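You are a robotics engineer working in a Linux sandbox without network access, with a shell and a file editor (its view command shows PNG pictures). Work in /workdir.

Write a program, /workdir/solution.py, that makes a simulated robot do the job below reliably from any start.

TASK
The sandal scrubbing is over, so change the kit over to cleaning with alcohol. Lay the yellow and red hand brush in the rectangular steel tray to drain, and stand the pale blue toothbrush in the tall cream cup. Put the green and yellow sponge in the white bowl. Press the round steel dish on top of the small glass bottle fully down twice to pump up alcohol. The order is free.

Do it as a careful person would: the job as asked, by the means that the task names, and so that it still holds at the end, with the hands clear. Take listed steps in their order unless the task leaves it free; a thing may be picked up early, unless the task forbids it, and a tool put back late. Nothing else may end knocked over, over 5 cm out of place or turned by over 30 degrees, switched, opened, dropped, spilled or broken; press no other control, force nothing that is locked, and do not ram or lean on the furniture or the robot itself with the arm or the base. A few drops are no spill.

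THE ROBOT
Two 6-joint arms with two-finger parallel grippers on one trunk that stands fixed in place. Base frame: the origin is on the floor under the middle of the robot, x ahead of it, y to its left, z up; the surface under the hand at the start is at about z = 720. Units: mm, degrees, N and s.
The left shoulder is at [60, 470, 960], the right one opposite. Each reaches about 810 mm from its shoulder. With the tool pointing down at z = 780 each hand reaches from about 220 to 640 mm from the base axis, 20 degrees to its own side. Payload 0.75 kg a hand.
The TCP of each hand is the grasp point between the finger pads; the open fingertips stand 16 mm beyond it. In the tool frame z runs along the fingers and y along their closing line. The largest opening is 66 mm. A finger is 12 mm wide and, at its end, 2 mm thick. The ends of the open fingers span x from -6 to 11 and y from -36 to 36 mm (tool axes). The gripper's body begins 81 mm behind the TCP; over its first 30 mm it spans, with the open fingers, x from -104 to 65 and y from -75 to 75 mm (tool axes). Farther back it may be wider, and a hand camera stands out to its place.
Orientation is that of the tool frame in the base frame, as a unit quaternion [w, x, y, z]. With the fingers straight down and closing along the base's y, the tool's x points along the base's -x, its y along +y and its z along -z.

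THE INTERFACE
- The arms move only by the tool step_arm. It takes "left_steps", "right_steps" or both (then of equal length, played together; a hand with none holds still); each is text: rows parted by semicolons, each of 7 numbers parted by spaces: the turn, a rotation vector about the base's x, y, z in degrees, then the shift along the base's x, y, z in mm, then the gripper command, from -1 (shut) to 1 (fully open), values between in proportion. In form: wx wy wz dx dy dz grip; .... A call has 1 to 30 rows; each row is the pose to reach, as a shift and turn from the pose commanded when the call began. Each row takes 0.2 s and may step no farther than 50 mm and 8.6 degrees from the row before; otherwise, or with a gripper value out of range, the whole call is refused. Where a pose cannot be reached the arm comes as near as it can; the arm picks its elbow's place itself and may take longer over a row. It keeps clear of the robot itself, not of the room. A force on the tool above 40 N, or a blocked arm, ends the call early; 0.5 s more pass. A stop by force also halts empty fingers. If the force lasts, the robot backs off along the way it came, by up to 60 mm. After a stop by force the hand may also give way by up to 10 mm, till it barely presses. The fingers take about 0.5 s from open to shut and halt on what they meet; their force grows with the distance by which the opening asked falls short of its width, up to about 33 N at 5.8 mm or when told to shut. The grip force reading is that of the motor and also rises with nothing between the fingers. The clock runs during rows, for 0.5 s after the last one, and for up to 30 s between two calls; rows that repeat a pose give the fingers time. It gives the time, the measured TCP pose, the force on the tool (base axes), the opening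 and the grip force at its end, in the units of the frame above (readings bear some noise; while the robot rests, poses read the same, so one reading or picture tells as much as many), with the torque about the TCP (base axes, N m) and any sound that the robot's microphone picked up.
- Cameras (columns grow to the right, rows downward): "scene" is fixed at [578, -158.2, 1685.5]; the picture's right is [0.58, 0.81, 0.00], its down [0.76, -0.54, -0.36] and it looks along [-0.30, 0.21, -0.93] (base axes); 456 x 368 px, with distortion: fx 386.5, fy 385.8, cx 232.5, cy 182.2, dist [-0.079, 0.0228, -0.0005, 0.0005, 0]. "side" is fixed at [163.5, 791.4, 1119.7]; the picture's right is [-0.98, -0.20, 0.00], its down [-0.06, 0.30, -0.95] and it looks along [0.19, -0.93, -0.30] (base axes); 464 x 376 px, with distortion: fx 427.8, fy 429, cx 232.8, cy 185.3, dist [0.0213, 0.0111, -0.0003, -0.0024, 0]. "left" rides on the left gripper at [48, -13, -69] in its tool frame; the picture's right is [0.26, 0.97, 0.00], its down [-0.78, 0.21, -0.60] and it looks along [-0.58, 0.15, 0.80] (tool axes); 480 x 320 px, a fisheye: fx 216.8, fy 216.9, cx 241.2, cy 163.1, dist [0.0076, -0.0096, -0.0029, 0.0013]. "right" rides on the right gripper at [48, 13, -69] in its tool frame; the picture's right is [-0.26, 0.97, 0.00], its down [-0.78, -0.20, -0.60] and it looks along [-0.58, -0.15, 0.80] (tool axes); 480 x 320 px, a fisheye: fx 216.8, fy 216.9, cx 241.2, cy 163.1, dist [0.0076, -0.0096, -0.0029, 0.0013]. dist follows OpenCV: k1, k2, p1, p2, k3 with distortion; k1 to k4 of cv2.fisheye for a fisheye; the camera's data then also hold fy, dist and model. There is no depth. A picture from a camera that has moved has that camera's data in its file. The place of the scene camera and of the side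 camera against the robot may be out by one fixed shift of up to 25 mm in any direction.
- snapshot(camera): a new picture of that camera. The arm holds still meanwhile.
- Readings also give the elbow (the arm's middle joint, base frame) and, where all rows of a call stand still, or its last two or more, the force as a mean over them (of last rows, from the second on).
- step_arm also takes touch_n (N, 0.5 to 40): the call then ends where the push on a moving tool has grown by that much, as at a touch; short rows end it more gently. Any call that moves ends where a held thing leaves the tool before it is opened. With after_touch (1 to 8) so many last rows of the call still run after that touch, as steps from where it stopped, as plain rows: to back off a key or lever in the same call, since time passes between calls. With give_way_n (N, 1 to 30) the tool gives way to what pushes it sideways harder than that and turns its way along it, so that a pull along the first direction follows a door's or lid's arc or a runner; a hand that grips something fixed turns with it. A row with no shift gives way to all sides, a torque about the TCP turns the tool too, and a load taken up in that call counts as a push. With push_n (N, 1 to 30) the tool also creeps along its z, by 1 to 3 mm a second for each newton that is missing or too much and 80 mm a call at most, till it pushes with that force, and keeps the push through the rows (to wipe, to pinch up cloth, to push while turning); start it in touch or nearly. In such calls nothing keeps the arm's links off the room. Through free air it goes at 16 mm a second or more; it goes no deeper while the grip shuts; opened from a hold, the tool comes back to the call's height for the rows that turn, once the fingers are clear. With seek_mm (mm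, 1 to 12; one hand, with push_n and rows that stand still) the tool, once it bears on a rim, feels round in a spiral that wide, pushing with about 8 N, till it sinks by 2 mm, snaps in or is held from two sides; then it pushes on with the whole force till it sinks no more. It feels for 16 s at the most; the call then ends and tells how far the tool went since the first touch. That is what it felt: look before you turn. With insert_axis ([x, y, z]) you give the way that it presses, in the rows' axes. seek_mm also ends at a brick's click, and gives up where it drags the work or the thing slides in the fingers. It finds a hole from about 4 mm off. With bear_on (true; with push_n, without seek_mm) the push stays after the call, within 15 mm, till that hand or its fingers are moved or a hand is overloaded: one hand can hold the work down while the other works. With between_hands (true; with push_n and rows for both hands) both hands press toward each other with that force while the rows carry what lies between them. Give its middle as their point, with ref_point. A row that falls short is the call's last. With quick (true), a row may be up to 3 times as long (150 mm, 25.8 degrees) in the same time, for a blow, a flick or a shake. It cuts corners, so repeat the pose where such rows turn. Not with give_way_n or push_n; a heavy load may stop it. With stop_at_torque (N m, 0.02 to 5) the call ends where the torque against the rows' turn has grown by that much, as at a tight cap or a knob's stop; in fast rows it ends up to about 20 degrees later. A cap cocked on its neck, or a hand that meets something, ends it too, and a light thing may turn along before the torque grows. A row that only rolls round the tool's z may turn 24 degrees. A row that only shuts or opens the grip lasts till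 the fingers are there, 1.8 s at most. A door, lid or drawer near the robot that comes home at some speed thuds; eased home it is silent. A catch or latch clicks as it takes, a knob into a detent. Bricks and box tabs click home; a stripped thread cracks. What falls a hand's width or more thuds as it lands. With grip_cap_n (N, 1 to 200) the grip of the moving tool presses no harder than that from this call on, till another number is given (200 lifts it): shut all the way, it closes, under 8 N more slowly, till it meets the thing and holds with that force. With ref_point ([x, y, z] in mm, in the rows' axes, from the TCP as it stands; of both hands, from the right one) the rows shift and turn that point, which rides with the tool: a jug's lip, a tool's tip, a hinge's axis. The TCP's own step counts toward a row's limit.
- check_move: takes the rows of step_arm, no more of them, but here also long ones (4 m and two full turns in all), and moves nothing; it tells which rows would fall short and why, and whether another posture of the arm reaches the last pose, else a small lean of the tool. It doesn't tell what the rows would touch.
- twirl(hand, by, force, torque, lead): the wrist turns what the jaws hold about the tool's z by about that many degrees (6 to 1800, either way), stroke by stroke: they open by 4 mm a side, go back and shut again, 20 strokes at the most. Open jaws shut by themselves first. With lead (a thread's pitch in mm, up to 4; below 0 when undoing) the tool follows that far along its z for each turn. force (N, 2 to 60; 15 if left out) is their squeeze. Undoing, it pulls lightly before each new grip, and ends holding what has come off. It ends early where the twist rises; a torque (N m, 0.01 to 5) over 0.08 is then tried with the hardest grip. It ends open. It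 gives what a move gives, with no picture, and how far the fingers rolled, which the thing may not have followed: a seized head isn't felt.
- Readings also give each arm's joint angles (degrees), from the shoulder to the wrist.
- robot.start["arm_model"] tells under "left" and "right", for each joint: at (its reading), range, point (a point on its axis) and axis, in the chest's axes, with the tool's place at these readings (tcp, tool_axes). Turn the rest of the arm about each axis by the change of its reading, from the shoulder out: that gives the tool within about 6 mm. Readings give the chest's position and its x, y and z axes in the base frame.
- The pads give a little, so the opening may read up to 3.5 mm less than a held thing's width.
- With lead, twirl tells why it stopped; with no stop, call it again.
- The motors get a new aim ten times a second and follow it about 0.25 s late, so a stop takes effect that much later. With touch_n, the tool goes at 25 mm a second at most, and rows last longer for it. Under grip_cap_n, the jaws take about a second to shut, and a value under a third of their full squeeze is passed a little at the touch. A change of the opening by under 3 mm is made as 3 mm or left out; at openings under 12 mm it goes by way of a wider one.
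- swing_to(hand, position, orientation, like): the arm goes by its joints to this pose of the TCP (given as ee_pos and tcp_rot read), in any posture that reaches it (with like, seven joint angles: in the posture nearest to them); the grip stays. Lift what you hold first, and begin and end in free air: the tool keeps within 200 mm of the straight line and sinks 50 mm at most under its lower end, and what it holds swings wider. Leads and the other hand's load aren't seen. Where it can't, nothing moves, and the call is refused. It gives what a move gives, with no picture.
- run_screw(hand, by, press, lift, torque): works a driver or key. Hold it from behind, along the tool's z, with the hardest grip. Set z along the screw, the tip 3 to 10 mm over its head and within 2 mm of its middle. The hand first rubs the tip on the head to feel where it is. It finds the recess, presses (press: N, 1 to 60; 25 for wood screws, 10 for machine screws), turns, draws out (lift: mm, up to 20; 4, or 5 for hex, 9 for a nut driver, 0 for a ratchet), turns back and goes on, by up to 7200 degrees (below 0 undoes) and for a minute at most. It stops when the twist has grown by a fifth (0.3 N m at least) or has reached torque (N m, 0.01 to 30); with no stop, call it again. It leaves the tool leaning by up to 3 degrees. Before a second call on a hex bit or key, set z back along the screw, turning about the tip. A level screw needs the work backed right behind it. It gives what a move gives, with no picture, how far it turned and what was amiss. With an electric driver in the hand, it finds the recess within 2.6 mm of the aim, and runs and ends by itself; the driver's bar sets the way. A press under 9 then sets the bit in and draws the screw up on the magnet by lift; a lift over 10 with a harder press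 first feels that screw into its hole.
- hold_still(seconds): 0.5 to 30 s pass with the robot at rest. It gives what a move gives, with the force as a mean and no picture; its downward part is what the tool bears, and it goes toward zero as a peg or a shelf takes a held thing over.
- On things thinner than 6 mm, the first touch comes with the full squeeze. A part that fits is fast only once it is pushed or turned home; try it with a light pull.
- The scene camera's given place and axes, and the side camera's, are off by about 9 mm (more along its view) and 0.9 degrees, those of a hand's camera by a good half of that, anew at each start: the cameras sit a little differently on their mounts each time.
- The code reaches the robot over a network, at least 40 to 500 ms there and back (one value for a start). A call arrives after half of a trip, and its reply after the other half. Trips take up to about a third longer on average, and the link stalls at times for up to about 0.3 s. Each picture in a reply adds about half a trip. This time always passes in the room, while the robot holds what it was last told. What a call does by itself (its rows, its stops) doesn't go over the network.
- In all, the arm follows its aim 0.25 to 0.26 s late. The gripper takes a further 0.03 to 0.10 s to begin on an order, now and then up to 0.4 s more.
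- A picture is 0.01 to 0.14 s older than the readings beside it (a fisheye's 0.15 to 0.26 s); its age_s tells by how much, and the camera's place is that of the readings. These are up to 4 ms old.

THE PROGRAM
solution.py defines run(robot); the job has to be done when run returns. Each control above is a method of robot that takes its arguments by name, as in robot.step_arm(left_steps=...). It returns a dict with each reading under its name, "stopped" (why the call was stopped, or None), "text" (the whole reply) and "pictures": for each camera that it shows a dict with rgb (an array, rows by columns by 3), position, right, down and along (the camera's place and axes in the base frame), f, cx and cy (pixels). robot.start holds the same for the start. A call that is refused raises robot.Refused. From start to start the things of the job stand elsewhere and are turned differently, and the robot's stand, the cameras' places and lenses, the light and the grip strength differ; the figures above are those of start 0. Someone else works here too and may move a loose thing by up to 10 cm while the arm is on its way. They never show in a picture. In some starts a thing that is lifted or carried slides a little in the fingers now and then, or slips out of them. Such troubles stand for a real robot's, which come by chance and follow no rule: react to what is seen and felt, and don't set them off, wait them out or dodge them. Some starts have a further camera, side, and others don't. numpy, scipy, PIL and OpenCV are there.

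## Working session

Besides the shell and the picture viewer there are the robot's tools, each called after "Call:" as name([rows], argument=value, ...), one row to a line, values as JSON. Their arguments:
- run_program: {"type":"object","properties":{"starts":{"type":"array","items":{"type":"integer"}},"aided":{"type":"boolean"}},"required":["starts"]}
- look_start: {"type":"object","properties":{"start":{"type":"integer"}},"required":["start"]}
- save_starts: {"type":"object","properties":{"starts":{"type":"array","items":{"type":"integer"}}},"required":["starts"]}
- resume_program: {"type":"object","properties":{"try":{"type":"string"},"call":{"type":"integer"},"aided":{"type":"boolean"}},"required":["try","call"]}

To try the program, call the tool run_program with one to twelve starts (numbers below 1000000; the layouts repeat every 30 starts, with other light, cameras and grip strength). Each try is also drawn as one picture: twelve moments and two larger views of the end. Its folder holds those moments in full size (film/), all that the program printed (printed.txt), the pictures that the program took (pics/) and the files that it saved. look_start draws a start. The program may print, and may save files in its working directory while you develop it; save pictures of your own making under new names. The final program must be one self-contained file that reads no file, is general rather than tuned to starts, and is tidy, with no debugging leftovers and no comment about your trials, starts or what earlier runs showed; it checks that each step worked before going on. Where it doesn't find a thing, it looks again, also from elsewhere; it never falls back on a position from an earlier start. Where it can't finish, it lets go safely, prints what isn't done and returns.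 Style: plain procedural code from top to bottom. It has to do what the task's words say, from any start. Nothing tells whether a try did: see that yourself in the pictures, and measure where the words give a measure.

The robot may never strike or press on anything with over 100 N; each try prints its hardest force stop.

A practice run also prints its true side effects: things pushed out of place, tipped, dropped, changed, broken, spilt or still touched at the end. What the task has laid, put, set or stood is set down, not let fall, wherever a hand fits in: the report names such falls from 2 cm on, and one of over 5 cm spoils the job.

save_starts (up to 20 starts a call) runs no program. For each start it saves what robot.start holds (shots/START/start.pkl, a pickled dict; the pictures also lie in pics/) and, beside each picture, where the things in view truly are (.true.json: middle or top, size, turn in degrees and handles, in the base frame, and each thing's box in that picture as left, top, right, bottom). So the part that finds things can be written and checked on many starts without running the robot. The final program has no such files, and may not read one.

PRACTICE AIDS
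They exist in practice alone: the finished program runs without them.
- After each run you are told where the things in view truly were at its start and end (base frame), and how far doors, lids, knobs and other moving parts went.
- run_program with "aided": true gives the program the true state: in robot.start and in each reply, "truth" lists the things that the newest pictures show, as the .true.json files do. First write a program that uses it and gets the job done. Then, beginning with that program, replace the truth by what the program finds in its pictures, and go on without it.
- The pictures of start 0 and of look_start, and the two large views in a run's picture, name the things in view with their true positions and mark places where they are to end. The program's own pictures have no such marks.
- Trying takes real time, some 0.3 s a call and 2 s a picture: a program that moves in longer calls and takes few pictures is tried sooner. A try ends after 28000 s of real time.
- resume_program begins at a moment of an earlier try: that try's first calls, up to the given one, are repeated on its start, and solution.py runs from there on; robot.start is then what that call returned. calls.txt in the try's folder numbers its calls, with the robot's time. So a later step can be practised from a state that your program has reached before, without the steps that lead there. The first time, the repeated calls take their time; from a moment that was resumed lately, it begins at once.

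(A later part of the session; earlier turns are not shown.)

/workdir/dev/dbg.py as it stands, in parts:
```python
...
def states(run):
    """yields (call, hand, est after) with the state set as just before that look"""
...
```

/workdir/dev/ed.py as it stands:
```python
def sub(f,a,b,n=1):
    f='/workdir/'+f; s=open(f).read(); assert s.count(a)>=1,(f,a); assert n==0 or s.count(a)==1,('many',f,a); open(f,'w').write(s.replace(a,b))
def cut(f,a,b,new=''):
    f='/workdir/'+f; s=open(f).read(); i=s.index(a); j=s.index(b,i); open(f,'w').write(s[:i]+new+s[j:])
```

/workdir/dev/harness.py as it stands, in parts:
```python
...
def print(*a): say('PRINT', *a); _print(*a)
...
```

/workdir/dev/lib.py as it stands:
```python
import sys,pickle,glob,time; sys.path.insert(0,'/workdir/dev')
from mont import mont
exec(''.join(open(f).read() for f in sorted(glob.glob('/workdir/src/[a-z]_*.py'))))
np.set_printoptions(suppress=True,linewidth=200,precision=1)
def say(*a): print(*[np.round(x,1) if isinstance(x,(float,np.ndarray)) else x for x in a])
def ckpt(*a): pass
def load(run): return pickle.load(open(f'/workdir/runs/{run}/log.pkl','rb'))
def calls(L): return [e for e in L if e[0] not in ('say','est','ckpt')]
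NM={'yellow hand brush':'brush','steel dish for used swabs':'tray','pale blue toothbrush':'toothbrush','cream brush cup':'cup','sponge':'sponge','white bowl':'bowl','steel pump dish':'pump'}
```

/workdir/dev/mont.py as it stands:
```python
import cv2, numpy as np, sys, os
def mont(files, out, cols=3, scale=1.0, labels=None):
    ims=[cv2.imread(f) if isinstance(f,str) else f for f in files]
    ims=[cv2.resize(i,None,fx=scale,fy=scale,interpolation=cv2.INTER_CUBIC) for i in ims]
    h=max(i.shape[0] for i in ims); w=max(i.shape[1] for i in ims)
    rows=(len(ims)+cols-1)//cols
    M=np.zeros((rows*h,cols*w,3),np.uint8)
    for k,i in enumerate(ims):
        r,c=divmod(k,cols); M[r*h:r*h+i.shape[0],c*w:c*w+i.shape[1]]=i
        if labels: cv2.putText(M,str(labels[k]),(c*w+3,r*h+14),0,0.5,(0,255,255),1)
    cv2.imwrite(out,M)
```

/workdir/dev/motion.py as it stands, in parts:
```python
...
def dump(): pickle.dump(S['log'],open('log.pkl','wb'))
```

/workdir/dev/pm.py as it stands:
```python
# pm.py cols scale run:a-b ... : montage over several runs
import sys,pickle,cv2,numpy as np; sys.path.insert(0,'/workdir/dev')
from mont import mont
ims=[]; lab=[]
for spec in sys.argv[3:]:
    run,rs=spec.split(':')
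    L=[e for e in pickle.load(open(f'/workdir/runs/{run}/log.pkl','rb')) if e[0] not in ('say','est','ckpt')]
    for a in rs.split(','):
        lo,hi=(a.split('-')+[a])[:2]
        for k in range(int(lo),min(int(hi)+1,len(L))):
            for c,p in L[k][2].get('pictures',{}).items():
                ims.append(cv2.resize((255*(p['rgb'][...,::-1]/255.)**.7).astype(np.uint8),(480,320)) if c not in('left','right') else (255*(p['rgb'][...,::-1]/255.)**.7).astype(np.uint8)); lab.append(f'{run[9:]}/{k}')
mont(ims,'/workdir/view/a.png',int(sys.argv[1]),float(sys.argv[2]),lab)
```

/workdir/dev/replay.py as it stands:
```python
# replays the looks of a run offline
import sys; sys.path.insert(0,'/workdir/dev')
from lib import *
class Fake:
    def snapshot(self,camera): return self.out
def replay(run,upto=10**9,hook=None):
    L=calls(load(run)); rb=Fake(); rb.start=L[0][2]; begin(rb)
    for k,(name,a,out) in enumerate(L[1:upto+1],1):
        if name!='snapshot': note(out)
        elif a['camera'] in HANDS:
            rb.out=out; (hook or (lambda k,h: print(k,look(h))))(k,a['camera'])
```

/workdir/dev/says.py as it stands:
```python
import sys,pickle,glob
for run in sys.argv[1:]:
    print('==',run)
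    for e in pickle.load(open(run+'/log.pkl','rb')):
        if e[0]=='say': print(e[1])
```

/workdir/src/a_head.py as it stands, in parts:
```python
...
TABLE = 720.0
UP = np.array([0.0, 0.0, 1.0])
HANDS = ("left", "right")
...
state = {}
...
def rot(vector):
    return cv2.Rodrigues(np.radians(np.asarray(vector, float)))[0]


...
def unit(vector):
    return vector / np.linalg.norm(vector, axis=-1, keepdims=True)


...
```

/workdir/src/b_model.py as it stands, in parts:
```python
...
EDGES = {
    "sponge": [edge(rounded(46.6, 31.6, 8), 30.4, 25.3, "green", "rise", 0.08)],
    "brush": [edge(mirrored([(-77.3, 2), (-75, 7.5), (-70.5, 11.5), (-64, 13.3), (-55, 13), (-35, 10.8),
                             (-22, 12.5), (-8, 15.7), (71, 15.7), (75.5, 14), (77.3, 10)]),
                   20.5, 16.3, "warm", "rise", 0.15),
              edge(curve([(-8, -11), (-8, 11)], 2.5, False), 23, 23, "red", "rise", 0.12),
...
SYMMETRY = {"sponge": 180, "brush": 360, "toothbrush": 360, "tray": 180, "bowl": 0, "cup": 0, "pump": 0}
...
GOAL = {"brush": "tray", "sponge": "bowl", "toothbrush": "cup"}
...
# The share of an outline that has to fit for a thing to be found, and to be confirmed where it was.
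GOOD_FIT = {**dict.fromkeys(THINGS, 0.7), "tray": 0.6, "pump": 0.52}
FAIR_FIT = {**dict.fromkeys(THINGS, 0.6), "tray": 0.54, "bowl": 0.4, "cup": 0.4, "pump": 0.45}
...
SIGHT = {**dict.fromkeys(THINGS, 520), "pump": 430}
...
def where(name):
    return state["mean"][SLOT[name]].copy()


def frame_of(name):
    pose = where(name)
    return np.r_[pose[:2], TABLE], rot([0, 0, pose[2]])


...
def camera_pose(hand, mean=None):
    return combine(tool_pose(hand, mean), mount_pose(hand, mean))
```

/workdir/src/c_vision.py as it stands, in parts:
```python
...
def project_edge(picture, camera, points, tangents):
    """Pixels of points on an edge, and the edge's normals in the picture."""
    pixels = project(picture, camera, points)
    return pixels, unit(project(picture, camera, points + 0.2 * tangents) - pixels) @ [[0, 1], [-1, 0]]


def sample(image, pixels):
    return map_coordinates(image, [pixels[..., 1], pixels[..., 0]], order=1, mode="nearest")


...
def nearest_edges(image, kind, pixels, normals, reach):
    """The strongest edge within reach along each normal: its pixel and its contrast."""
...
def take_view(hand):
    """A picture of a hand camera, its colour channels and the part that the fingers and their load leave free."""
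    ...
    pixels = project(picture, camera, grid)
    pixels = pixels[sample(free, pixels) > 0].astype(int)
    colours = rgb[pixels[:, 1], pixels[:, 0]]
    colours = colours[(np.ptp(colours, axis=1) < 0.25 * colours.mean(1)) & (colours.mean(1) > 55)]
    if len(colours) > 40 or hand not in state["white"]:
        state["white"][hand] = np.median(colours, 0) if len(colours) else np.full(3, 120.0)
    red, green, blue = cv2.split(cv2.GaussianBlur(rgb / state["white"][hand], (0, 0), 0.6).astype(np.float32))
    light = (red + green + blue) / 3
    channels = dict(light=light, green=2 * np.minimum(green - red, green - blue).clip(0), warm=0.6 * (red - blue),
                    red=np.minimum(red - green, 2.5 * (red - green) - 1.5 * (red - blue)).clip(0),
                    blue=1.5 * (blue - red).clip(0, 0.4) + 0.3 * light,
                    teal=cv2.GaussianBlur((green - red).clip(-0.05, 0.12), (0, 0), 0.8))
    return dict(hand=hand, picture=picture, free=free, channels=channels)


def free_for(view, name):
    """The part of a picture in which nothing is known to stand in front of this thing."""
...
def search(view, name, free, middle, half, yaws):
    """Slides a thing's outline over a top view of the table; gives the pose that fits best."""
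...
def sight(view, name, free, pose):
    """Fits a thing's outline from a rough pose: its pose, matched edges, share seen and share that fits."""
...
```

Call:
run_program(starts=[8,9,10,11,12,13], aided=true)

```text
start 8: the program ran to its end; ended at 298 s after 157 calls; force stops 0; side effects: none; picture: runs/015_start8/film.png
truly, at the start (base frame, mm): yellow hand brush middle [335.0, 189.0, 732.0], turned 20.0 degrees; steel dish for used swabs middle [328.0, 327.0, 729.0], turned 51.0 degrees; pale blue toothbrush middle [357.0, -11.0, 727.0], turned 172.0 degrees; cream brush cup middle [499.0, 133.0, 768.0], turned 131.0 degrees; sponge middle [296.0, -102.0, 736.0]; white bowl middle [507.0, -150.0, 750.0], turned -93.0 degrees; steel pump dish middle [380.0, -290.0, 815.0], slid to -0.0 (shut 0.0, open 6.0); steel pump collar middle [380.0, -290.0, 768.0], turned -90.0 degrees; glass pump bottle middle [380.0, -290.0, 760.0], turned -90.0 degrees; nail brush middle [520.0, -300.0, 737.0], turned -90.0 degrees
truly, at the end (base frame, mm): yellow hand brush middle [312.0, 307.0, 738.0], turned 50.0 degrees; steel dish for used swabs middle [328.0, 327.0, 729.0], turned 51.0 degrees; pale blue toothbrush middle [517.0, 133.0, 802.0], turned 1.0 degrees; cream brush cup middle [499.0, 133.0, 768.0], turned 131.0 degrees; sponge middle [512.0, -148.0, 767.0]; white bowl middle [507.0, -150.0, 750.0], turned -93.0 degrees; steel pump dish middle [379.0, -291.0, 815.0], slid to -0.0 (shut 0.0, open 6.0); steel pump collar middle [379.0, -291.0, 768.0], turned -90.0 degrees; glass pump bottle middle [379.0, -291.0, 760.0], turned -90.0 degrees; nail brush middle [520.0, -300.0, 737.0], turned -90.0 degrees
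truly, parts that move: steel pump dish slides from 0 (shut) to 6 (open) mm: -0 at the start, -0 to 6 on the way, -0 at the end; right box flap turns from -25 (shut) to 165 (open) degrees: -0.3 at the start, -0.3 to -0.3 on the way, -0.3 at the end

start 9: the program ran to its end; ended at 363 s after 199 calls; force stops 2, the hardest at 40 N; side effects: none; picture: runs/015_start9/film.png
truly, at the start (base frame, mm): yellow hand brush middle [309.0, 168.0, 732.0], turned 44.0 degrees; steel dish for used swabs middle [300.0, 358.0, 729.0], turned -130.0 degrees; pale blue toothbrush middle [307.0, -44.0, 727.0], turned -2.0 degrees; cream brush cup middle [487.0, 117.0, 768.0], turned 107.0 degrees; sponge middle [303.0, -192.0, 736.0]; white bowl middle [475.0, -59.0, 750.0], turned -106.0 degrees; steel pump dish middle [380.0, -290.0, 815.0], slid to -0.0 (shut 0.0, open 6.0); steel pump collar middle [380.0, -290.0, 768.0], turned -90.0 degrees; glass pump bottle middle [380.0, -290.0, 760.0], turned -90.0 degrees; nail brush middle [520.0, -300.0, 737.0], turned -90.0 degrees; black right sandal middle [716.0, 59.0, 760.0], turned 136.0 degrees
truly, at the end (base frame, mm): yellow hand brush middle [285.0, 339.0, 738.0], turned 50.0 degrees; steel dish for used swabs middle [300.0, 358.0, 729.0], turned -130.0 degrees; pale blue toothbrush middle [505.0, 116.0, 802.0], turned 0.0 degrees; cream brush cup middle [487.0, 117.0, 768.0], turned 107.0 degrees; sponge middle [471.0, -54.0, 767.0]; white bowl middle [473.0, -58.0, 750.0], turned -102.0 degrees; steel pump dish middle [380.0, -290.0, 815.0], slid to -0.0 (shut 0.0, open 6.0); steel pump collar middle [380.0, -290.0, 768.0], turned -90.0 degrees; glass pump bottle middle [380.0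, -290.0, 760.0], turned -90.0 degrees; nail brush middle [520.0, -300.0, 737.0], turned -90.0 degrees
truly, parts that move: steel pump dish slides from 0 (shut) to 6 (open) mm: -0 at the start, -0 to 6 on the way, -0 at the end; right box flap turns from -25 (shut) to 165 (open) degrees: -0.3 at the start, -0.3 to -0.3 on the way, -0.3 at the end
the toothbrush is not where it was
the cup is not where it was

start 10: the program ran to its end; ended at 307 s after 183 calls; force stops 0; side effects: none; picture: runs/015_start10/film.png
truly, at the start (base frame, mm): yellow hand brush middle [261.0, 106.0, 732.0], turned 86.0 degrees; steel dish for used swabs middle [316.0, 250.0, 729.0], turned -179.0 degrees; pale blue toothbrush middle [326.0, 5.0, 727.0], turned -94.0 degrees; cream brush cup middle [463.0, 174.0, 768.0], turned -136.0 degrees; sponge middle [283.0, -219.0, 736.0]; white bowl middle [452.0, -87.0, 750.0], turned -95.0 degrees; steel pump dish middle [380.0, -340.0, 815.0], slid to -0.0 (shut 0.0, open 6.0); steel pump collar middle [380.0, -340.0, 768.0], turned -90.0 degrees; glass pump bottle middle [380.0, -340.0, 760.0], turned -90.0 degrees; nail brush middle [520.0, -350.0, 737.0], turned -90.0 degrees
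truly, at the end (base frame, mm): yellow hand brush middle [292.0, 247.0, 738.0], turned 0.0 degrees; steel dish for used swabs middle [316.0, 250.0, 729.0], turned -179.0 degrees; pale blue toothbrush middle [481.0, 171.0, 802.0], turned -2.0 degrees; cream brush cup middle [463.0, 174.0, 768.0], turned -136.0 degrees; sponge middle [469.0, -92.0, 771.0]; white bowl middle [456.0, -85.0, 750.0], turned -104.0 degrees; steel pump dish middle [380.0, -340.0, 815.0], slid to -0.0 (shut 0.0, open 6.0); steel pump collar middle [380.0, -340.0, 768.0], turned -90.0 degrees; glass pump bottle middle [380.0, -340.0, 760.0], turned -90.0 degrees; nail brush middle [520.0, -350.0, 737.0], turned -90.0 degrees
truly, parts that move: steel pump dish slides from 0 (shut) to 6 (open) mm: -0 at the start, -0 to 6 on the way, -0 at the end; right box flap turns from -25 (shut) to 165 (open) degrees: -0.3 at the start, -0.3 to -0.3 on the way, -0.3 at the end
the cup is not where it was

start 11: the program ran to its end; ended at 212 s after 127 calls; force stops 2, the hardest at 42 N; side effects: none; picture: runs/015_start11/film.png
truly, at the start (base frame, mm): yellow hand brush middle [322.0, 62.0, 732.0], turned 7.0 degrees; steel dish for used swabs middle [429.0, 233.0, 729.0], turned 173.0 degrees; pale blue toothbrush middle [318.0, 0.0, 727.0], turned -3.0 degrees; cream brush cup middle [506.0, 12.0, 768.0], turned -18.0 degrees; sponge middle [315.0, -61.0, 736.0]; white bowl middle [502.0, -228.0, 750.0], turned 8.0 degrees; steel pump dish middle [380.0, -340.0, 815.0], slid to -0.0 (shut 0.0, open 6.0); steel pump collar middle [380.0, -340.0, 768.0], turned -90.0 degrees; glass pump bottle middle [380.0, -340.0, 760.0], turned -90.0 degrees
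truly, at the end (base frame, mm): yellow hand brush middle [447.0, 230.0, 737.0], turned 173.0 degrees; steel dish for used swabs middle [429.0, 233.0, 729.0], turned 173.0 degrees; pale blue toothbrush middle [318.0, 0.0, 727.0], turned -3.0 degrees; cream brush cup middle [506.0, 12.0, 768.0], turned -18.0 degrees; sponge middle [499.0, -233.0, 768.0]; white bowl middle [502.0, -228.0, 750.0], turned 8.0 degrees; steel pump dish middle [381.0, -340.0, 815.0], slid to -0.0 (shut 0.0, open 6.0); steel pump collar middle [381.0, -340.0, 768.0], turned -90.0 degrees; glass pump bottle middle [381.0, -340.0, 760.0], turned -90.0 degrees; nail brush middle [520.0, -350.0, 737.0], turned -90.0 degrees
truly, parts that move: steel pump dish slides from 0 (shut) to 6 (open) mm: -0 at the start, -0 to 6 on the way, -0 at the end; right box flap turns from -25 (shut) to 165 (open) degrees: -0.3 at the start, -0.3 to -0.3 on the way, -0.3 at the end
no hand can take the toothbrush
no hand can take the toothbrush
no hand can take the toothbrush
no hand can take the toothbrush
no hand can take the toothbrush
Not done with the toothbrush: no hand can take the toothbrush.

start 12: the program ran to its end; ended at 379 s after 235 calls; force stops 2, the hardest at 41 N; side effects: none; picture: runs/015_start12/film.png
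truly, at the start (base frame, mm): yellow hand brush middle [390.0, 180.0, 732.0], turned 0.0 degrees; steel dish for used swabs middle [508.0, 304.0, 729.0], turned 175.0 degrees; pale blue toothbrush middle [443.0, 64.0, 727.0], turned -106.0 degrees; cream brush cup middle [540.0, 175.0, 768.0], turned 152.0 degrees; sponge middle [335.0, -24.0, 736.0]; white bowl middle [566.0, -126.0, 750.0], turned 171.0 degrees; steel pump dish middle [430.0, -240.0, 815.0], slid to -0.0 (shut 0.0, open 6.0); steel pump collar middle [430.0, -240.0, 768.0], turned -90.0 degrees; glass pump bottle middle [430.0, -240.0, 760.0], turned -90.0 degrees; nail brush middle [570.0, -250.0, 737.0], turned -90.0 degrees
truly, at the end (base frame, mm): yellow hand brush middle [484.0, 305.0, 738.0], turned -6.0 degrees; steel dish for used swabs middle [508.0, 304.0, 729.0], turned 175.0 degrees; pale blue toothbrush middle [559.0, 176.0, 802.0], turned -3.0 degrees; cream brush cup middle [540.0, 175.0, 768.0], turned 152.0 degrees; sponge middle [574.0, -128.0, 768.0]; white bowl middle [566.0, -126.0, 750.0], turned 171.0 degrees; steel pump dish middle [430.0, -240.0, 815.0], slid to -0.0 (shut 0.0, open 6.0); steel pump collar middle [430.0, -240.0, 768.0], turned -91.0 degrees; glass pump bottle middle [430.0, -240.0, 760.0], turned -91.0 degrees; nail brush middle [570.0, -250.0, 737.0], turned -90.0 degrees
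truly, parts that move: steel pump dish slides from 0 (shut) to 6 (open) mm: -0 at the start, -0 to 6 on the way, -0 at the end; right box flap turns from -25 (shut) to 165 (open) degrees: -0.3 at the start, -0.3 to -0.3 on the way, -0.3 at the end
the toothbrush is not where it was
the cup is not where it was

start 13: the program ran to its end; ended at 354 s after 226 calls; force stops 0; side effects: none; picture: runs/015_start13/film.png
truly, at the start (base frame, mm): yellow hand brush middle [340.0, 130.0, 732.0], turned 0.0 degrees; steel dish for used swabs middle [335.0, 286.0, 729.0], turned -54.0 degrees; pale blue toothbrush middle [425.0, 4.0, 727.0], turned -19.0 degrees; cream brush cup middle [482.0, 256.0, 768.0], turned -99.0 degrees; sponge middle [331.0, -142.0, 736.0]; white bowl middle [501.0, -144.0, 750.0], turned -178.0 degrees; steel pump dish middle [380.0, -290.0, 815.0], slid to -0.0 (shut 0.0, open 6.0); steel pump collar middle [380.0, -290.0, 768.0], turned -90.0 degrees; glass pump bottle middle [380.0, -290.0, 760.0], turned -90.0 degrees; nail brush middle [520.0, -300.0, 737.0], turned -90.0 degrees
truly, at the end (base frame, mm): yellow hand brush middle [328.0, 309.0, 738.0], turned -71.0 degrees; steel dish for used swabs middle [335.0, 286.0, 729.0], turned -54.0 degrees; pale blue toothbrush middle [494.0, 240.0, 802.0], turned -87.0 degrees; cream brush cup middle [497.0, 258.0, 768.0], turned -103.0 degrees; sponge middle [499.0, -135.0, 768.0]; white bowl middle [500.0, -144.0, 750.0], turned -176.0 degrees; steel pump dish middle [380.0, -290.0, 815.0], slid to -0.0 (shut 0.0, open 6.0); steel pump collar middle [380.0, -290.0, 768.0], turned -90.0 degrees; glass pump bottle middle [380.0, -290.0, 760.0], turned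 -90.0 degrees; nail brush middle [520.0, -300.0, 737.0], turned -90.0 degrees
truly, parts that move: steel pump dish slides from 0 (shut) to 6 (open) mm: -0 at the start, -0 to 6 on the way, -0 at the end; right box flap turns from -25 (shut) to 165 (open) degrees: -0.3 at the start, -0.3 to -0.3 on the way, -0.3 at the end
the brush is not where it was
the cup is not where it was
```

```bash
cd /workdir; for s in 8 9 10 11 12 13; do python3 dev/says.py runs/015_start$s | grep -E "==|cover|sunk|NOT|LOST|JUMP|STOP|width|PRINT|SOUND|plan" | cut -c1-110 | sed 's/stopped in row/row/' | paste -sd'|' | sed 's/  */ /g'; done
```

```text
== runs/015_start8|[13] JUMP pump [ 5.1 -39.1 0.4]|[17] plan sponge right 11.8 [ 33. -18. 12.1] [ 23.5 -9.7 133.3]|[31] width 13.9 14.5|[32] width 13.9 13.6|[49] cover sponge [0.0, 0.0, 0.055]|[69] sunk 5.8|[82] sunk 6.1|[83] plan brush left 0.4 [12. 0. 7.] [0. 0. 0.]|[98] width 29.1 24.8|[99] width 29.1 25.0|[118] cover brush [0.374, 0.0, 0.141]|[118] plan toothbrush left 12.1 [ 5. 0. -0.2] [0. 8. 0.]|[133] NOT THERE [ 0.6 -2. 5.9]|[135] width 9.3 25.5|[136] width 9.3 25.0|[156] cover toothbrush [0.0, 0.154, 0.277]
== runs/015_start9|[6] JUMP toothbrush [ 14.5 -36.6 -5.7]|[6] JUMP brush [-26.4 -7.7 -5.8]|[10] JUMP sponge [-11.5 -8.5 2.3]|[17] plan sponge right 12.8 [-33. -18. 12.1] [ 23.5 9.7 -133.3]|[31] width 14.1 13.3|[32] width 14.1 12.6|[53] cover sponge [0.0, 0.0, 0.053]|[72] STOPPED row 2 (right hand): the force on the tool passed its limit at 40 N (the readings are f|[73] sunk 6.0|[87] STOPPED row 3 (right hand): the force on the tool passed its limit at 40 N (the readings are f|[88] sunk 6.1|[89] plan brush left 1.3 [12. 0. 8.] [ 15.7 0. 179.3]|[104] width 29.7 33.1|[105] width 29.7 33.0|[128] cover brush [0.371, 0.0, 0.125]|[128]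 plan toothbrush left 3.5 [-10. 0. 2.2] [ 0. 32. 0.]|[133] LOST {'toothbrush'}|[133] PRINT the toothbrush is not where it was|[137] cover toothbrush [0.0, 0.0, 0.071]|[145] plan toothbrush left 32.8 [18. 0. -0.2] [ 0. -8. 0.]|[156] width 8.4 33.2|[157] width 8.4 33.0|[170] PRINT the cup is not where it was|[198] cover toothbrush [0.0, 0.157, 0.312]
== runs/015_start10|[6] JUMP bowl [ 49. -10.8 0.3]|[10] JUMP sponge [20.9 -5.8 -4. ]|[10] JUMP pump [ 13.1 -12.4 -0. ]|[17] plan sponge right 14.2 [-33. -18. 13.4] [ 2.9 -7.1 -134.8]|[29] width 11.6 11.2|[30] width 6.8 17.3|[46] NOT THERE [1.1 2.7 7. ]|[53] cover sponge [0.0, 0.0, 0.061]|[72] sunk 6.4|[85] sunk 5.6|[86] plan brush left 49.6 [25. 0. 13.4] [ -15.5 18.6 -177.3]|[100] width 30.0 29.9|[101] width 30.0 30.1|[121] cover brush [0.368, 0.108, 0.114]|[121] plan toothbrush left 20.9 [18. 0. -1.] [0. 0. 0.]|[137] NOT THERE [ 0. -2.2 5.9]|[139] width 8.0 29.9|[140] width 8.0 30.0|[151] PRINT the cup is not where it was|[182] cover toothbrush [0.0, 0.12, 0.268]
== runs/015_start11|[8] JUMP tray [ 2.6 17.7 2.8]|[8] JUMP brush [ 9.6 14.6 3.9]|[8] JUMP sponge [ 20.8 -23.2 -0.3]|[17] plan sponge right 11.8 [ 33. -18. 12.1] [ 23.5 -9.7 133.3]|[25] JUMP toothbrush [-129.9 119.5 -49.9]|[32] width 14.0 13.1|[33] width 14.0 13.1|[50] cover sponge [0.0, 0.0, 0.06]|[70] STOPPED row 1 (right hand): the force on the tool passed its limit at 42 N (the readings are f|[70] sunk 6.1|[84] STOPPED row 4 (right hand): the force on the tool passed its limit at 40 N (the readings are f|[85] sunk 6.2|[86] plan brush left 0.0 [12. 0. 7.] [0. 0. 0.]|[102] width 29.6 31.1|[103] width 29.6 30.8|[126] cover brush [0.373, 0.0, 0.137]|[126] PRINT no hand can take the toothbrush|[126] PRINT no hand can take the toothbrush|[126] PRINT no hand can take the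 toothbrush|[126] PRINT no hand can take the toothbrush|[126] PRINT no hand can take the toothbrush|[127] PRINT Not done with the toothbrush: no hand can take the toothbrush.
== runs/015_start12|[6] JUMP brush [ 7.7 15.6 -1.1]|[17] plan sponge right 11.8 [-33. 18. 12.1] [ -7.9 -19. -44.5]|[34] width 14.6 11.4|[35] width 9.4 11.8|[59] cover sponge [0.0, 0.0, 0.069]|[81] STOPPED row 3 (right hand): the force on the tool passed its limit at 41 N (the readings are f|[82] sunk 8.4|[96] STOPPED row 3 (right hand): the force on the tool passed its limit at 40 N (the readings are f|[97] sunk 6.0|[98] plan brush left 0.0 [12. 0. 7.] [0. 0. 0.]|[112] width 29.2 21.2|[113] width 29.2 21.1|[132] cover brush [0.349, 0.0, 0.126]|[132] plan toothbrush left 25.2 [5. 0. 1.4] [6. 8. 0.4]|[144] LOST {'toothbrush'}|[144] PRINT the toothbrush is not where it was|[149] cover toothbrush [0.0, 0.0, 0.048]|[157] plan toothbrush left 17.0 [ 5. 0. -0.2] [0. 8. 0.]|[173] width 9.6 21.1|[174] width 9.6 21.0|[186] PRINT the cup is not where it was|[234] cover toothbrush [0.0, 0.161, 0.251]
== runs/015_start13|[8] JUMP sponge [-21.4 -1.2 5. ]|[17] plan sponge right 11.8 [33. 18. 12.1] [-7.9 19. 44.5]|[32] width 14.3 12.0|[33] width 13.2 12.6|[50] cover sponge [0.0, 0.0, 0.055]|[72] sunk 6.0|[87] sunk 6.6|[88] plan brush left 0.0 [12. 0. 7.] [0. 0. 0.]|[96] LOST {'brush'}|[96] PRINT the brush is not where it was|[100] cover brush [0.0, 0.0, 0.068]|[100] plan brush left 15.1 [25. 0. 9.1] [ 0. 20. 0.]|[119] width 30.2 28.2|[120] width 30.2 28.1|[139] cover brush [0.39, 0.0, 0.133]|[139] plan toothbrush left 39.9 [-10. 0. -0.2] [ 0. -8. 0.]|[156] width 10.1 28.3|[157] width 10.1 27.9|[173] NOT THERE [ 4.6 -1. 13.9]|[174] PRINT the cup is not where it was|[217] NOT THERE [ 5.8 -0.6 13.9]|[225] cover toothbrush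 [0.0, 0.17, 0.206]
```

```bash
cd /workdir && cat > dev/moves.py <<'E'
# things that changed place between two looks although no hand held them
import sys; sys.path.insert(0,'/workdir/dev')
from lib import *
for run in sys.argv[1:]:
    last={}; k=-1; held=set(); pos={}; prev={}
    for e in load(run):
        if e[0]=='est':
            if e[1] in HANDS: held=set(e[2]['held'].values())
            continue
        if e[0] in('say','ckpt'): continue
        k+=1; n,a,o=e
        if n=='step_arm': h='left' if 'left_steps' in a else 'right'; pos=(h,o[h+'_ee_pos'],o[h+'_width'])
        for t in o.get('truth',[]):
            nm=NM.get(t['name'])
            if not nm: continue
            c=np.array(t['centre'])
            if nm in last and np.linalg.norm(c-last[nm][0])>6 and c[2]<last[nm][0][2]+8 and (nm not in GOAL or last[nm][0][2]<745):
                print(run,nm,last[nm][1],'->',k,last[nm][0],'->',c,'yaw',last[nm][3],t.get('yaw'),'tilt',t.get('tilt'),'hand',last[nm][2],'->',pos)
            last[nm]=(c,k,pos,t.get('yaw'))
E
python3 dev/moves.py 015_start{8,9,10,11,12,13} 014_start{5,6,7}; python3 dev/pm.py 4 0.65 015_start9:131-133,170 015_start10:151,47 015_start11:25 015_start12:141-144,186 015_start13:96,171,174,218
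```

```text
015_start10 pump 84 -> 85 [ 379. -340.  809.] -> [ 380. -340.  815.] yaw None None tilt None hand ('right', [385.2, -340.6, 829.6], 0.0) -> ('right', [385.3, -340.0, 852.4], 0.0)
015_start12 toothbrush 142 -> 143 [443.  64. 727.] -> [397.  44. 727.] yaw -106.0 -106.0 tilt 0 hand ('left', [440.3, 60.2, 773.5], 30.0) -> ('left', [438.6, 60.5, 771.2], 30.0)
015_start13 brush 94 -> 95 [340. 130. 732.] -> [334.  75. 732.] yaw 0.0 4.0 tilt 0 hand ('left', [357.0, 132.4, 853.3], 52.1) -> ('left', [355.9, 133.5, 803.5], 52.1)
```

View /workdir/view/a.png

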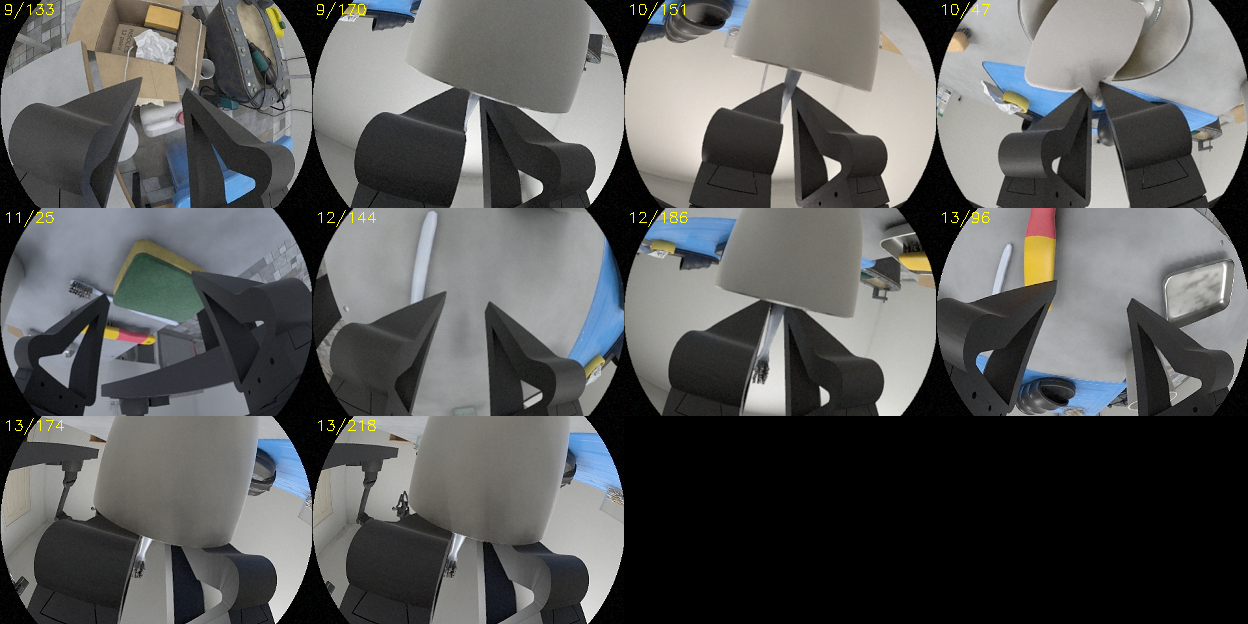

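```bash
cd /workdir && cat > dev/wide.py <<'E'
# wide search of each thing in each logged picture against the truth
import sys; sys.path.insert(0,'/workdir/dev')
from dbg import *
R=[]
for run in sys.argv[2:]:
    T={}
    for k,h,e,out in states(run):
        for t in out.get('truth',[]):
            if t['name'] in NM: T[NM[t['name']]]=np.array(t['centre'])
        keep={q:state[q] for q in('mean','cov','known')}
        state.update({q:copy.deepcopy(v) for q,v in e.items() if q in('mean','cov','known')})
        v=take_view(h); lens=camera_pose(h)[0]
        for n in sys.argv[1].split(','):
            if n in state['placed'] or n in state['held'].values(): continue
            free=free_for(v,n)
            c=sight(v,n,free,search(v,n,free,np.array([430.0,np.clip(lens[1],-200,200)]),(210,320),np.arange(0,SYMMETRY[n] or 1,4.0)))
            d=np.linalg.norm(lens-np.r_[c[0][:2],TABLE])
            if c[2]<.65 or d>SIGHT[n]: continue
            px,nm,_,seen,_=c[1]; m=len(EDGES[n][0]['points']); s=seen[:m]
            w=v['channels']['warm']; gap=4/d*217
            inner=sample(w,px[:m]-nm[:m]*gap)[s]; outer=sample(w,px[:m]+nm[:m]*3)[s]
            R.append((run,k,n,np.linalg.norm(c[0][:2]-T[n][:2]) if n in T else 999,d,c[2],c[3],np.median(inner),np.median(outer),np.percentile(outer-inner,25),*c[0]))
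        state.update(keep)
pickle.dump(R,open(f'/tmp/wide_{sys.argv[1]}_{sys.argv[2]}.pkl','wb'))
E
(python3 dev/wide.py toothbrush 015_start{8,9,10,11} 014_start5 & python3 dev/wide.py toothbrush 015_start{12,13} 014_start{6,7}; wait); python3 - <<'E'
import pickle,glob,numpy as np
np.set_printoptions(precision=2,suppress=True,linewidth=200)
R=sum((pickle.load(open(f,'rb')) for f in glob.glob('/tmp/wide_toothbrush_*')),[])
X=np.array([r[3:] for r in R]); t=X[:,0]<25
print(t.sum(),(~t).sum()); print('true pct 0,5,20,50,100: err,d,share,fit,inner,outer,p25'); print(np.percentile(X[t,:7],[0,5,20,50,100],axis=0))
for r in sorted([r for r in R if r[3]>=25],key=lambda r:-r[6])[:14]: print(r[0],r[1],np.array(r[3:]))
E
```

```text
109 74
true pct 0,5,20,50,100: err,d,share,fit,inner,outer,p25
[[  0.6   83.83   0.65   0.44  -0.12  -0.03  -0.  ]
 [  1.41 103.51   0.67   0.75  -0.11  -0.02   0.06]
 [  2.54 158.3    0.72   0.86  -0.11  -0.01   0.07]
 [  4.33 310.08   0.84   0.93  -0.1   -0.01   0.08]
 [ 19.58 495.58   1.     1.    -0.03   0.01   0.1 ]]
014_start5 13 [ 25.29 506.57   0.68   0.94  -0.07  -0.     0.06 362.9   37.1  182.62]
015_start8 49 [271.85 396.7    0.65   0.76  -0.32  -0.01   0.23 603.06 104.57  91.  ]
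015_start9 141 [590.3  482.52   1.     0.72   0.13   0.07  -0.12 598.08 469.54 244.97]
015_start9 2 [632.68 516.35   1.     0.69   0.13   0.07  -0.12 585.46 524.11 248.98]
015_start9 128 [565.4  413.36   1.     0.69   0.13   0.04  -0.12 546.08 468.36 245.97]
014_start7 21 [228.26 393.4    0.93   0.67  -0.34  -0.03   0.14 601.26  71.12 268.31]
015_start8 89 [417.36 375.41   1.     0.67   0.13   0.07  -0.12 544.63 361.8  245.14]
015_start9 6 [572.08 488.7    1.     0.67   0.13   0.07  -0.11 589.   453.75 244.03]
015_start13 121 [209.58 340.     0.73   0.64  -0.31  -0.01   0.02 601.51 116.99 271.49]
014_start7 24 [227.27 372.75   0.69   0.63  -0.37  -0.02   0.06 600.07  81.58  89.01]
014_start7 122 [351.35 337.58   0.69   0.62  -0.01   0.     0.   582.44 354.11   8.59]
015_start9 8 [527.07 515.16   1.     0.6    0.13   0.06  -0.13 588.55 401.57 242.92]
015_start13 106 [187.11 327.55   0.76   0.6   -0.33  -0.01  -0.02 599.71  70.99 268.82]
015_start10 33 [280.31 446.99   0.69   0.6   -0.33  -0.02   0.06 601.24  58.11  91.87]
```

```bash
cd /workdir && python3 - <<'E'
import sys; sys.path.insert(0,'/workdir/dev')
from ed import *
f='src/c_vision.py'
sub(f,'''    channels = dict(light''','''    deep_blue = cv2.dilate(np.uint8(blue - red > 0.36), np.ones((7, 7), np.uint8))
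    channels = dict(light''')
sub(f,'blue=1.5 * (blue - red).clip(0, 0.4) + 0.3 * light,','blue=(blue - red).clip(0) * (1 + light) * (1 - deep_blue),')
E
cat > /tmp/ws.py <<'E'
import pickle,glob,numpy as np,sys
np.set_printoptions(precision=2,suppress=True,linewidth=200)
R=sum((pickle.load(open(f,'rb')) for f in glob.glob(f'/tmp/wide_{sys.argv[1]}_*')),[])
for n in sys.argv[1].split(','):
    X=np.array([r[3:] for r in R if r[2]==n]); t=X[:,0]<25
    print(n,t.sum(),(~t).sum()); print('true pct 0,5,20,50,100: err,d,share,fit'); print(np.percentile(X[t,:4],[0,5,20,50,100],axis=0).T)
    for r in sorted([r for r in R if r[3]>=25 and r[2]==n],key=lambda r:-r[6])[:6]: print(r[0],r[1],np.array(r[3:7]+r[10:]))
E
(python3 dev/wide.py toothbrush 015_start{8,9,10,11} 014_start5 & python3 dev/wide.py toothbrush 015_start{12,13} 014_start{6,7}; wait); python3 /tmp/ws.py toothbrush
N=sponge,brush,tray,bowl,cup,pump; (python3 dev/wide.py $N 015_start{8,9,10} & python3 dev/wide.py $N 015_start{11,12,13}; wait); python3 /tmp/ws.py $N
```

```text
toothbrush 111 8
true pct 0,5,20,50,100: err,d,share,fit
[[  0.78   1.4    2.46   4.32  19.57]
 [ 83.93 104.36 159.91 316.74 494.85]
 [  0.65   0.68   0.72   0.84   1.  ]
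 [  0.45   0.73   0.84   0.92   1.  ]]
014_start5 13 [ 25.52 506.03   0.68   0.94 362.59  36.42 182.42]
015_start9 2 [483.36 519.5    1.     0.59 606.38 335.48 357.29]
014_start5 110 [270.03 358.04   1.     0.48 655.41  71.53 167.55]
015_start9 46 [313.8  258.87   0.8    0.43 586.78  98.1  273.1 ]
015_start12 123 [351.25 228.25   0.65   0.41 643.99 352.06   7.12]
015_start9 139 [494.42 308.15   1.     0.29 591.91 360.07 265.05]
sponge 47 2
true pct 0,5,20,50,100: err,d,share,fit
[[  0.98   2.53   3.7    4.94  17.07]
 [132.55 140.51 164.68 353.08 465.4 ]
 [  0.7    0.73   0.78   0.92   1.  ]
 [  0.7    0.83   1.     1.     1.  ]]
015_start13 4 [  30.31  474.63    1.      1.    361.14 -138.83   21.17]
015_start13 8 [  26.95  477.19    0.73    0.57  356.33 -132.8    28.12]
brush 61 5
true pct 0,5,20,50,100: err,d,share,fit
[[  0.87   1.52   3.02   4.2   20.4 ]
 [ 97.95 104.63 155.95 352.54 517.99]
 [  0.67   0.73   0.78   0.9    1.  ]
 [  0.72   0.84   0.88   0.92   1.  ]]
015_start8 33 [ 62.79 394.43   0.72   0.66 276.22 166.92 200.05]
015_start10 57 [344.26 472.47   0.79   0.44 570.09 -45.6   93.4 ]
015_start8 38 [337.15 287.82   0.69   0.39 586.25 -35.82  92.1 ]
015_start12 59 [ 445.77  285.94    0.66    0.37  581.34 -222.62  270.34]
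015_start13 50 [ 372.51  296.33    0.7     0.37  582.69 -152.6   268.83]
tray 64 25
true pct 0,5,20,50,100: err,d,share,fit
[[  1.23   1.58   3.3    5.1   18.36]
 [226.47 238.   271.43 369.97 472.05]
 [  0.66   0.7    0.75   0.85   1.  ]
 [  0.39   0.53   0.73   0.86   0.98]]
015_start11 4 [317.07 515.16   0.68   0.54 285.58 -49.78   8.12]
015_start10 163 [302.37 450.78   0.68   0.54 616.32 285.18  92.54]
015_start12 33 [353.7  147.61   0.76   0.49 328.64  -0.85 156.5 ]
015_start13 4 [ 428.61  471.37    1.      0.48  355.07 -142.14   20.35]
015_start12 15 [ 815.17  446.55    1.      0.47  232.71 -463.28    1.49]
015_start12 24 [324.09 279.14   0.73   0.47 259.09  96.45  91.09]
bowl 20 3
true pct 0,5,20,50,100: err,d,share,fit
[[  1.91   3.29   3.78   4.42   6.73]
 [255.72 257.05 270.58 407.24 457.13]
 [  0.68   0.69   0.73   0.79   1.  ]
 [  0.72   0.75   0.76   0.81   1.  ]]
015_start10 163 [310.64 349.49   0.66   0.37 513.58 220.26  -0.04]
015_start12 202 [ 391.28  376.68    0.72    0.32  241.26 -344.28   -0.32]
015_start9 139 [590.79 271.95   1.     0.18 602.57 518.41   0.2 ]
cup 42 19
true pct 0,5,20,50,100: err,d,share,fit
[[  1.86   2.14   3.65   5.11  13.47]
 [125.57 250.34 270.26 322.78 460.58]
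 [  0.66   0.71   0.81   0.97   1.  ]
 [  0.73   0.9    0.98   1.     1.  ]]
015_start13 2 [182.69 387.71   1.     0.31 310.55 319.09   0.55]
015_start9 139 [403.08 268.94   1.     0.29 586.07 507.72  -0.46]
015_start8 102 [283.46 231.93   0.66   0.29 303.23 338.     0.27]
015_start11 6 [270.07 369.07   0.67   0.28 368.92 244.69  -2.27]
015_start9 108 [286.69 216.53   0.66   0.26 358.66 373.36   2.73]
015_start9 141 [300.09 344.18   0.86   0.26 310.06 359.37   5.87]
pump 59 118
true pct 0,5,20,50,100: err,d,share,fit
[[  1.     2.49   4.     5.06  10.98]
 [193.08 195.17 210.07 249.94 420.02]
 [  0.65   0.68   0.72   0.86   1.  ]
 [  0.51   0.59   0.65   0.72   0.9 ]]
015_start8 2 [619.78 390.72   1.     0.47 285.34 322.5    0.16]
015_start9 162 [602.48 316.05   0.72   0.42 643.67 251.72  -0.38]
015_start13 34 [ 279.73  391.78    0.96    0.41  648.34 -210.98    0.95]
015_start9 198 [595.   373.13   1.     0.4  566.1  275.15   0.21]
015_start11 8 [562.94 361.49   1.     0.39 364.82 222.74  -0.04]
015_start12 6 [537.68 388.5    1.     0.38 440.34 297.58   0.22]
```

```bash
cd /workdir && sed -i 's/"tray": 0.6, "pump": 0.52}/"tray": 0.65, "pump": 0.55}/' src/b_model.py && cat > dev/flank.py <<'E'
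import sys; sys.path.insert(0,'/workdir/dev')
from dbg import *
ims=[];lab=[]
for run in sys.argv[1:]:
    for k,h,e,out in states(run):
        if e['held'][h]=='toothbrush' and e['cam'][0][2]<865 and np.linalg.norm(e['cam'][0][:2]-where('cup')[:2])<130:
            v=take_view(h); cam=camera_pose(h); o=frame_of('cup')[0]; toward=(cam[0]-o)*[1,1,0]
            im=cv2.resize((255*(v['picture']['rgb'][...,::-1]/255.)**.7).astype(np.uint8),None,fx=1.3,fy=1.3); res=[]
            for s in (1,-1):
                foot=o+rot([0,0,s*np.degrees(np.arccos(37/np.linalg.norm(toward)))])@unit(toward)*37
                px,nm=project_edge(v['picture'],cam,foot+np.outer(np.arange(45,91,3),UP),UP)
                f,st=nearest_edges(v['channels']['light'],'any',px,nm,12); off=((f-px)*nm).sum(1)*s; ok=sample(v['free'],px)>0
                for p,q in zip(px,f): cv2.circle(im,tuple((p*1.3).astype(int).tolist()),1,(0,0,255),-1); cv2.circle(im,tuple((q*1.3).astype(int).tolist()),1,(0,255,0),-1)
                res.append((int(ok.sum()),np.round(np.percentile(off[ok],[10,50,90]),1).tolist() if ok.any() else 0,round(float(np.median(st)),2)))
            print(run,k,'lens',round(cam[0][2]-815),round(np.linalg.norm(toward)),'cup' in e['seen'],res)
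            ims.append(im); lab.append(f'{run[9:]}/{k}')
mont(ims[:12],'/workdir/view/a.png',4,0.55,lab[:12])
E
python3 dev/flank.py 014_start{5,6,7} 015_start{8,9,10,12,13}
```

```text
014_start5 163 lens 8 68 True [(6, [-0.4, 0.8, 2.4], 0.7), (13, [-4.9, -1.6, 2.4], 0.54)]
014_start6 162 lens 36 79 True [(16, [-7.5, -5.7, -4.2], 0.11), (16, [-6.0, -3.7, -0.0], 0.1)]
014_start7 168 lens 20 78 False [(16, [-8.5, -3.7, -0.2], 0.11), (16, [-5.3, -2.5, 0.8], 0.17)]
014_start7 208 lens 19 77 True [(16, [-7.6, -5.6, -2.3], 0.13), (16, [-9.3, -2.4, 0.3], 0.19)]
015_start8 146 lens 48 75 True [(0, 0, 0.04), (2, [-5.2, -4.3, -3.5], 0.49)]
015_start8 149 lens 2 83 True [(12, [-2.7, -0.1, 2.1], 0.53), (16, [-7.2, -3.1, 1.3], 0.17)]
015_start9 166 lens 38 56 True [(0, 0, 0.08), (0, 0, 0.02)]
015_start9 170 lens -10 66 False [(7, [-2.4, -1.1, 6.0], 0.29), (10, [-1.2, 1.8, 5.0], 0.36)]
015_start9 188 lens 38 58 True [(0, 0, 0.07), (0, 0, 0.01)]
015_start9 191 lens -10 66 False [(7, [-1.5, -0.8, 5.0], 0.35), (11, [-1.2, 4.3, 6.4], 0.35)]
015_start10 147 lens 48 67 True [(0, 0, 0.33), (0, 0, 0.85)]
015_start10 151 lens 0 78 False [(8, [-2.8, -1.2, 7.9], 0.1), (15, [-6.0, -2.4, 2.4], 0.17)]
015_start10 169 lens 48 70 True [(0, 0, 0.42), (0, 0, 0.68)]
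015_start10 175 lens 1 78 False [(8, [-3.0, -1.4, 3.1], 0.44), (15, [-8.2, -3.1, 1.8], 0.42)]
015_start12 183 lens 46 69 True [(0, 0, 0.04), (0, 0, 0.52)]
015_start12 186 lens -3 78 False [(12, [-5.5, -1.3, 0.7], 0.14), (16, [-6.0, -2.4, 1.2], 0.22)]
015_start12 221 lens 44 69 True [(0, 0, 0.03), (1, [-4.1, -4.1, -4.1], 0.46)]
015_start12 227 lens -1 78 False [(12, [-5.3, -1.4, 0.8], 0.19), (16, [-6.4, -3.5, 0.5], 0.21)]
015_start13 168 lens 12 68 True [(0, 0, 0.11), (5, [3.4, 4.6, 5.8], 1.26)]
015_start13 174 lens -22 75 False [(12, [-5.7, 2.1, 9.1], 0.04), (16, [0.4, 9.0, 12.5], 0.07)]
015_start13 212 lens 12 68 True [(0, 0, 0.11), (5, [1.8, 4.4, 5.6], 1.34)]
015_start13 218 lens -23 74 False [(12, [-11.3, 0.1, 4.6], 0.04), (16, [5.1, 9.8, 11.6], 0.06)]
```

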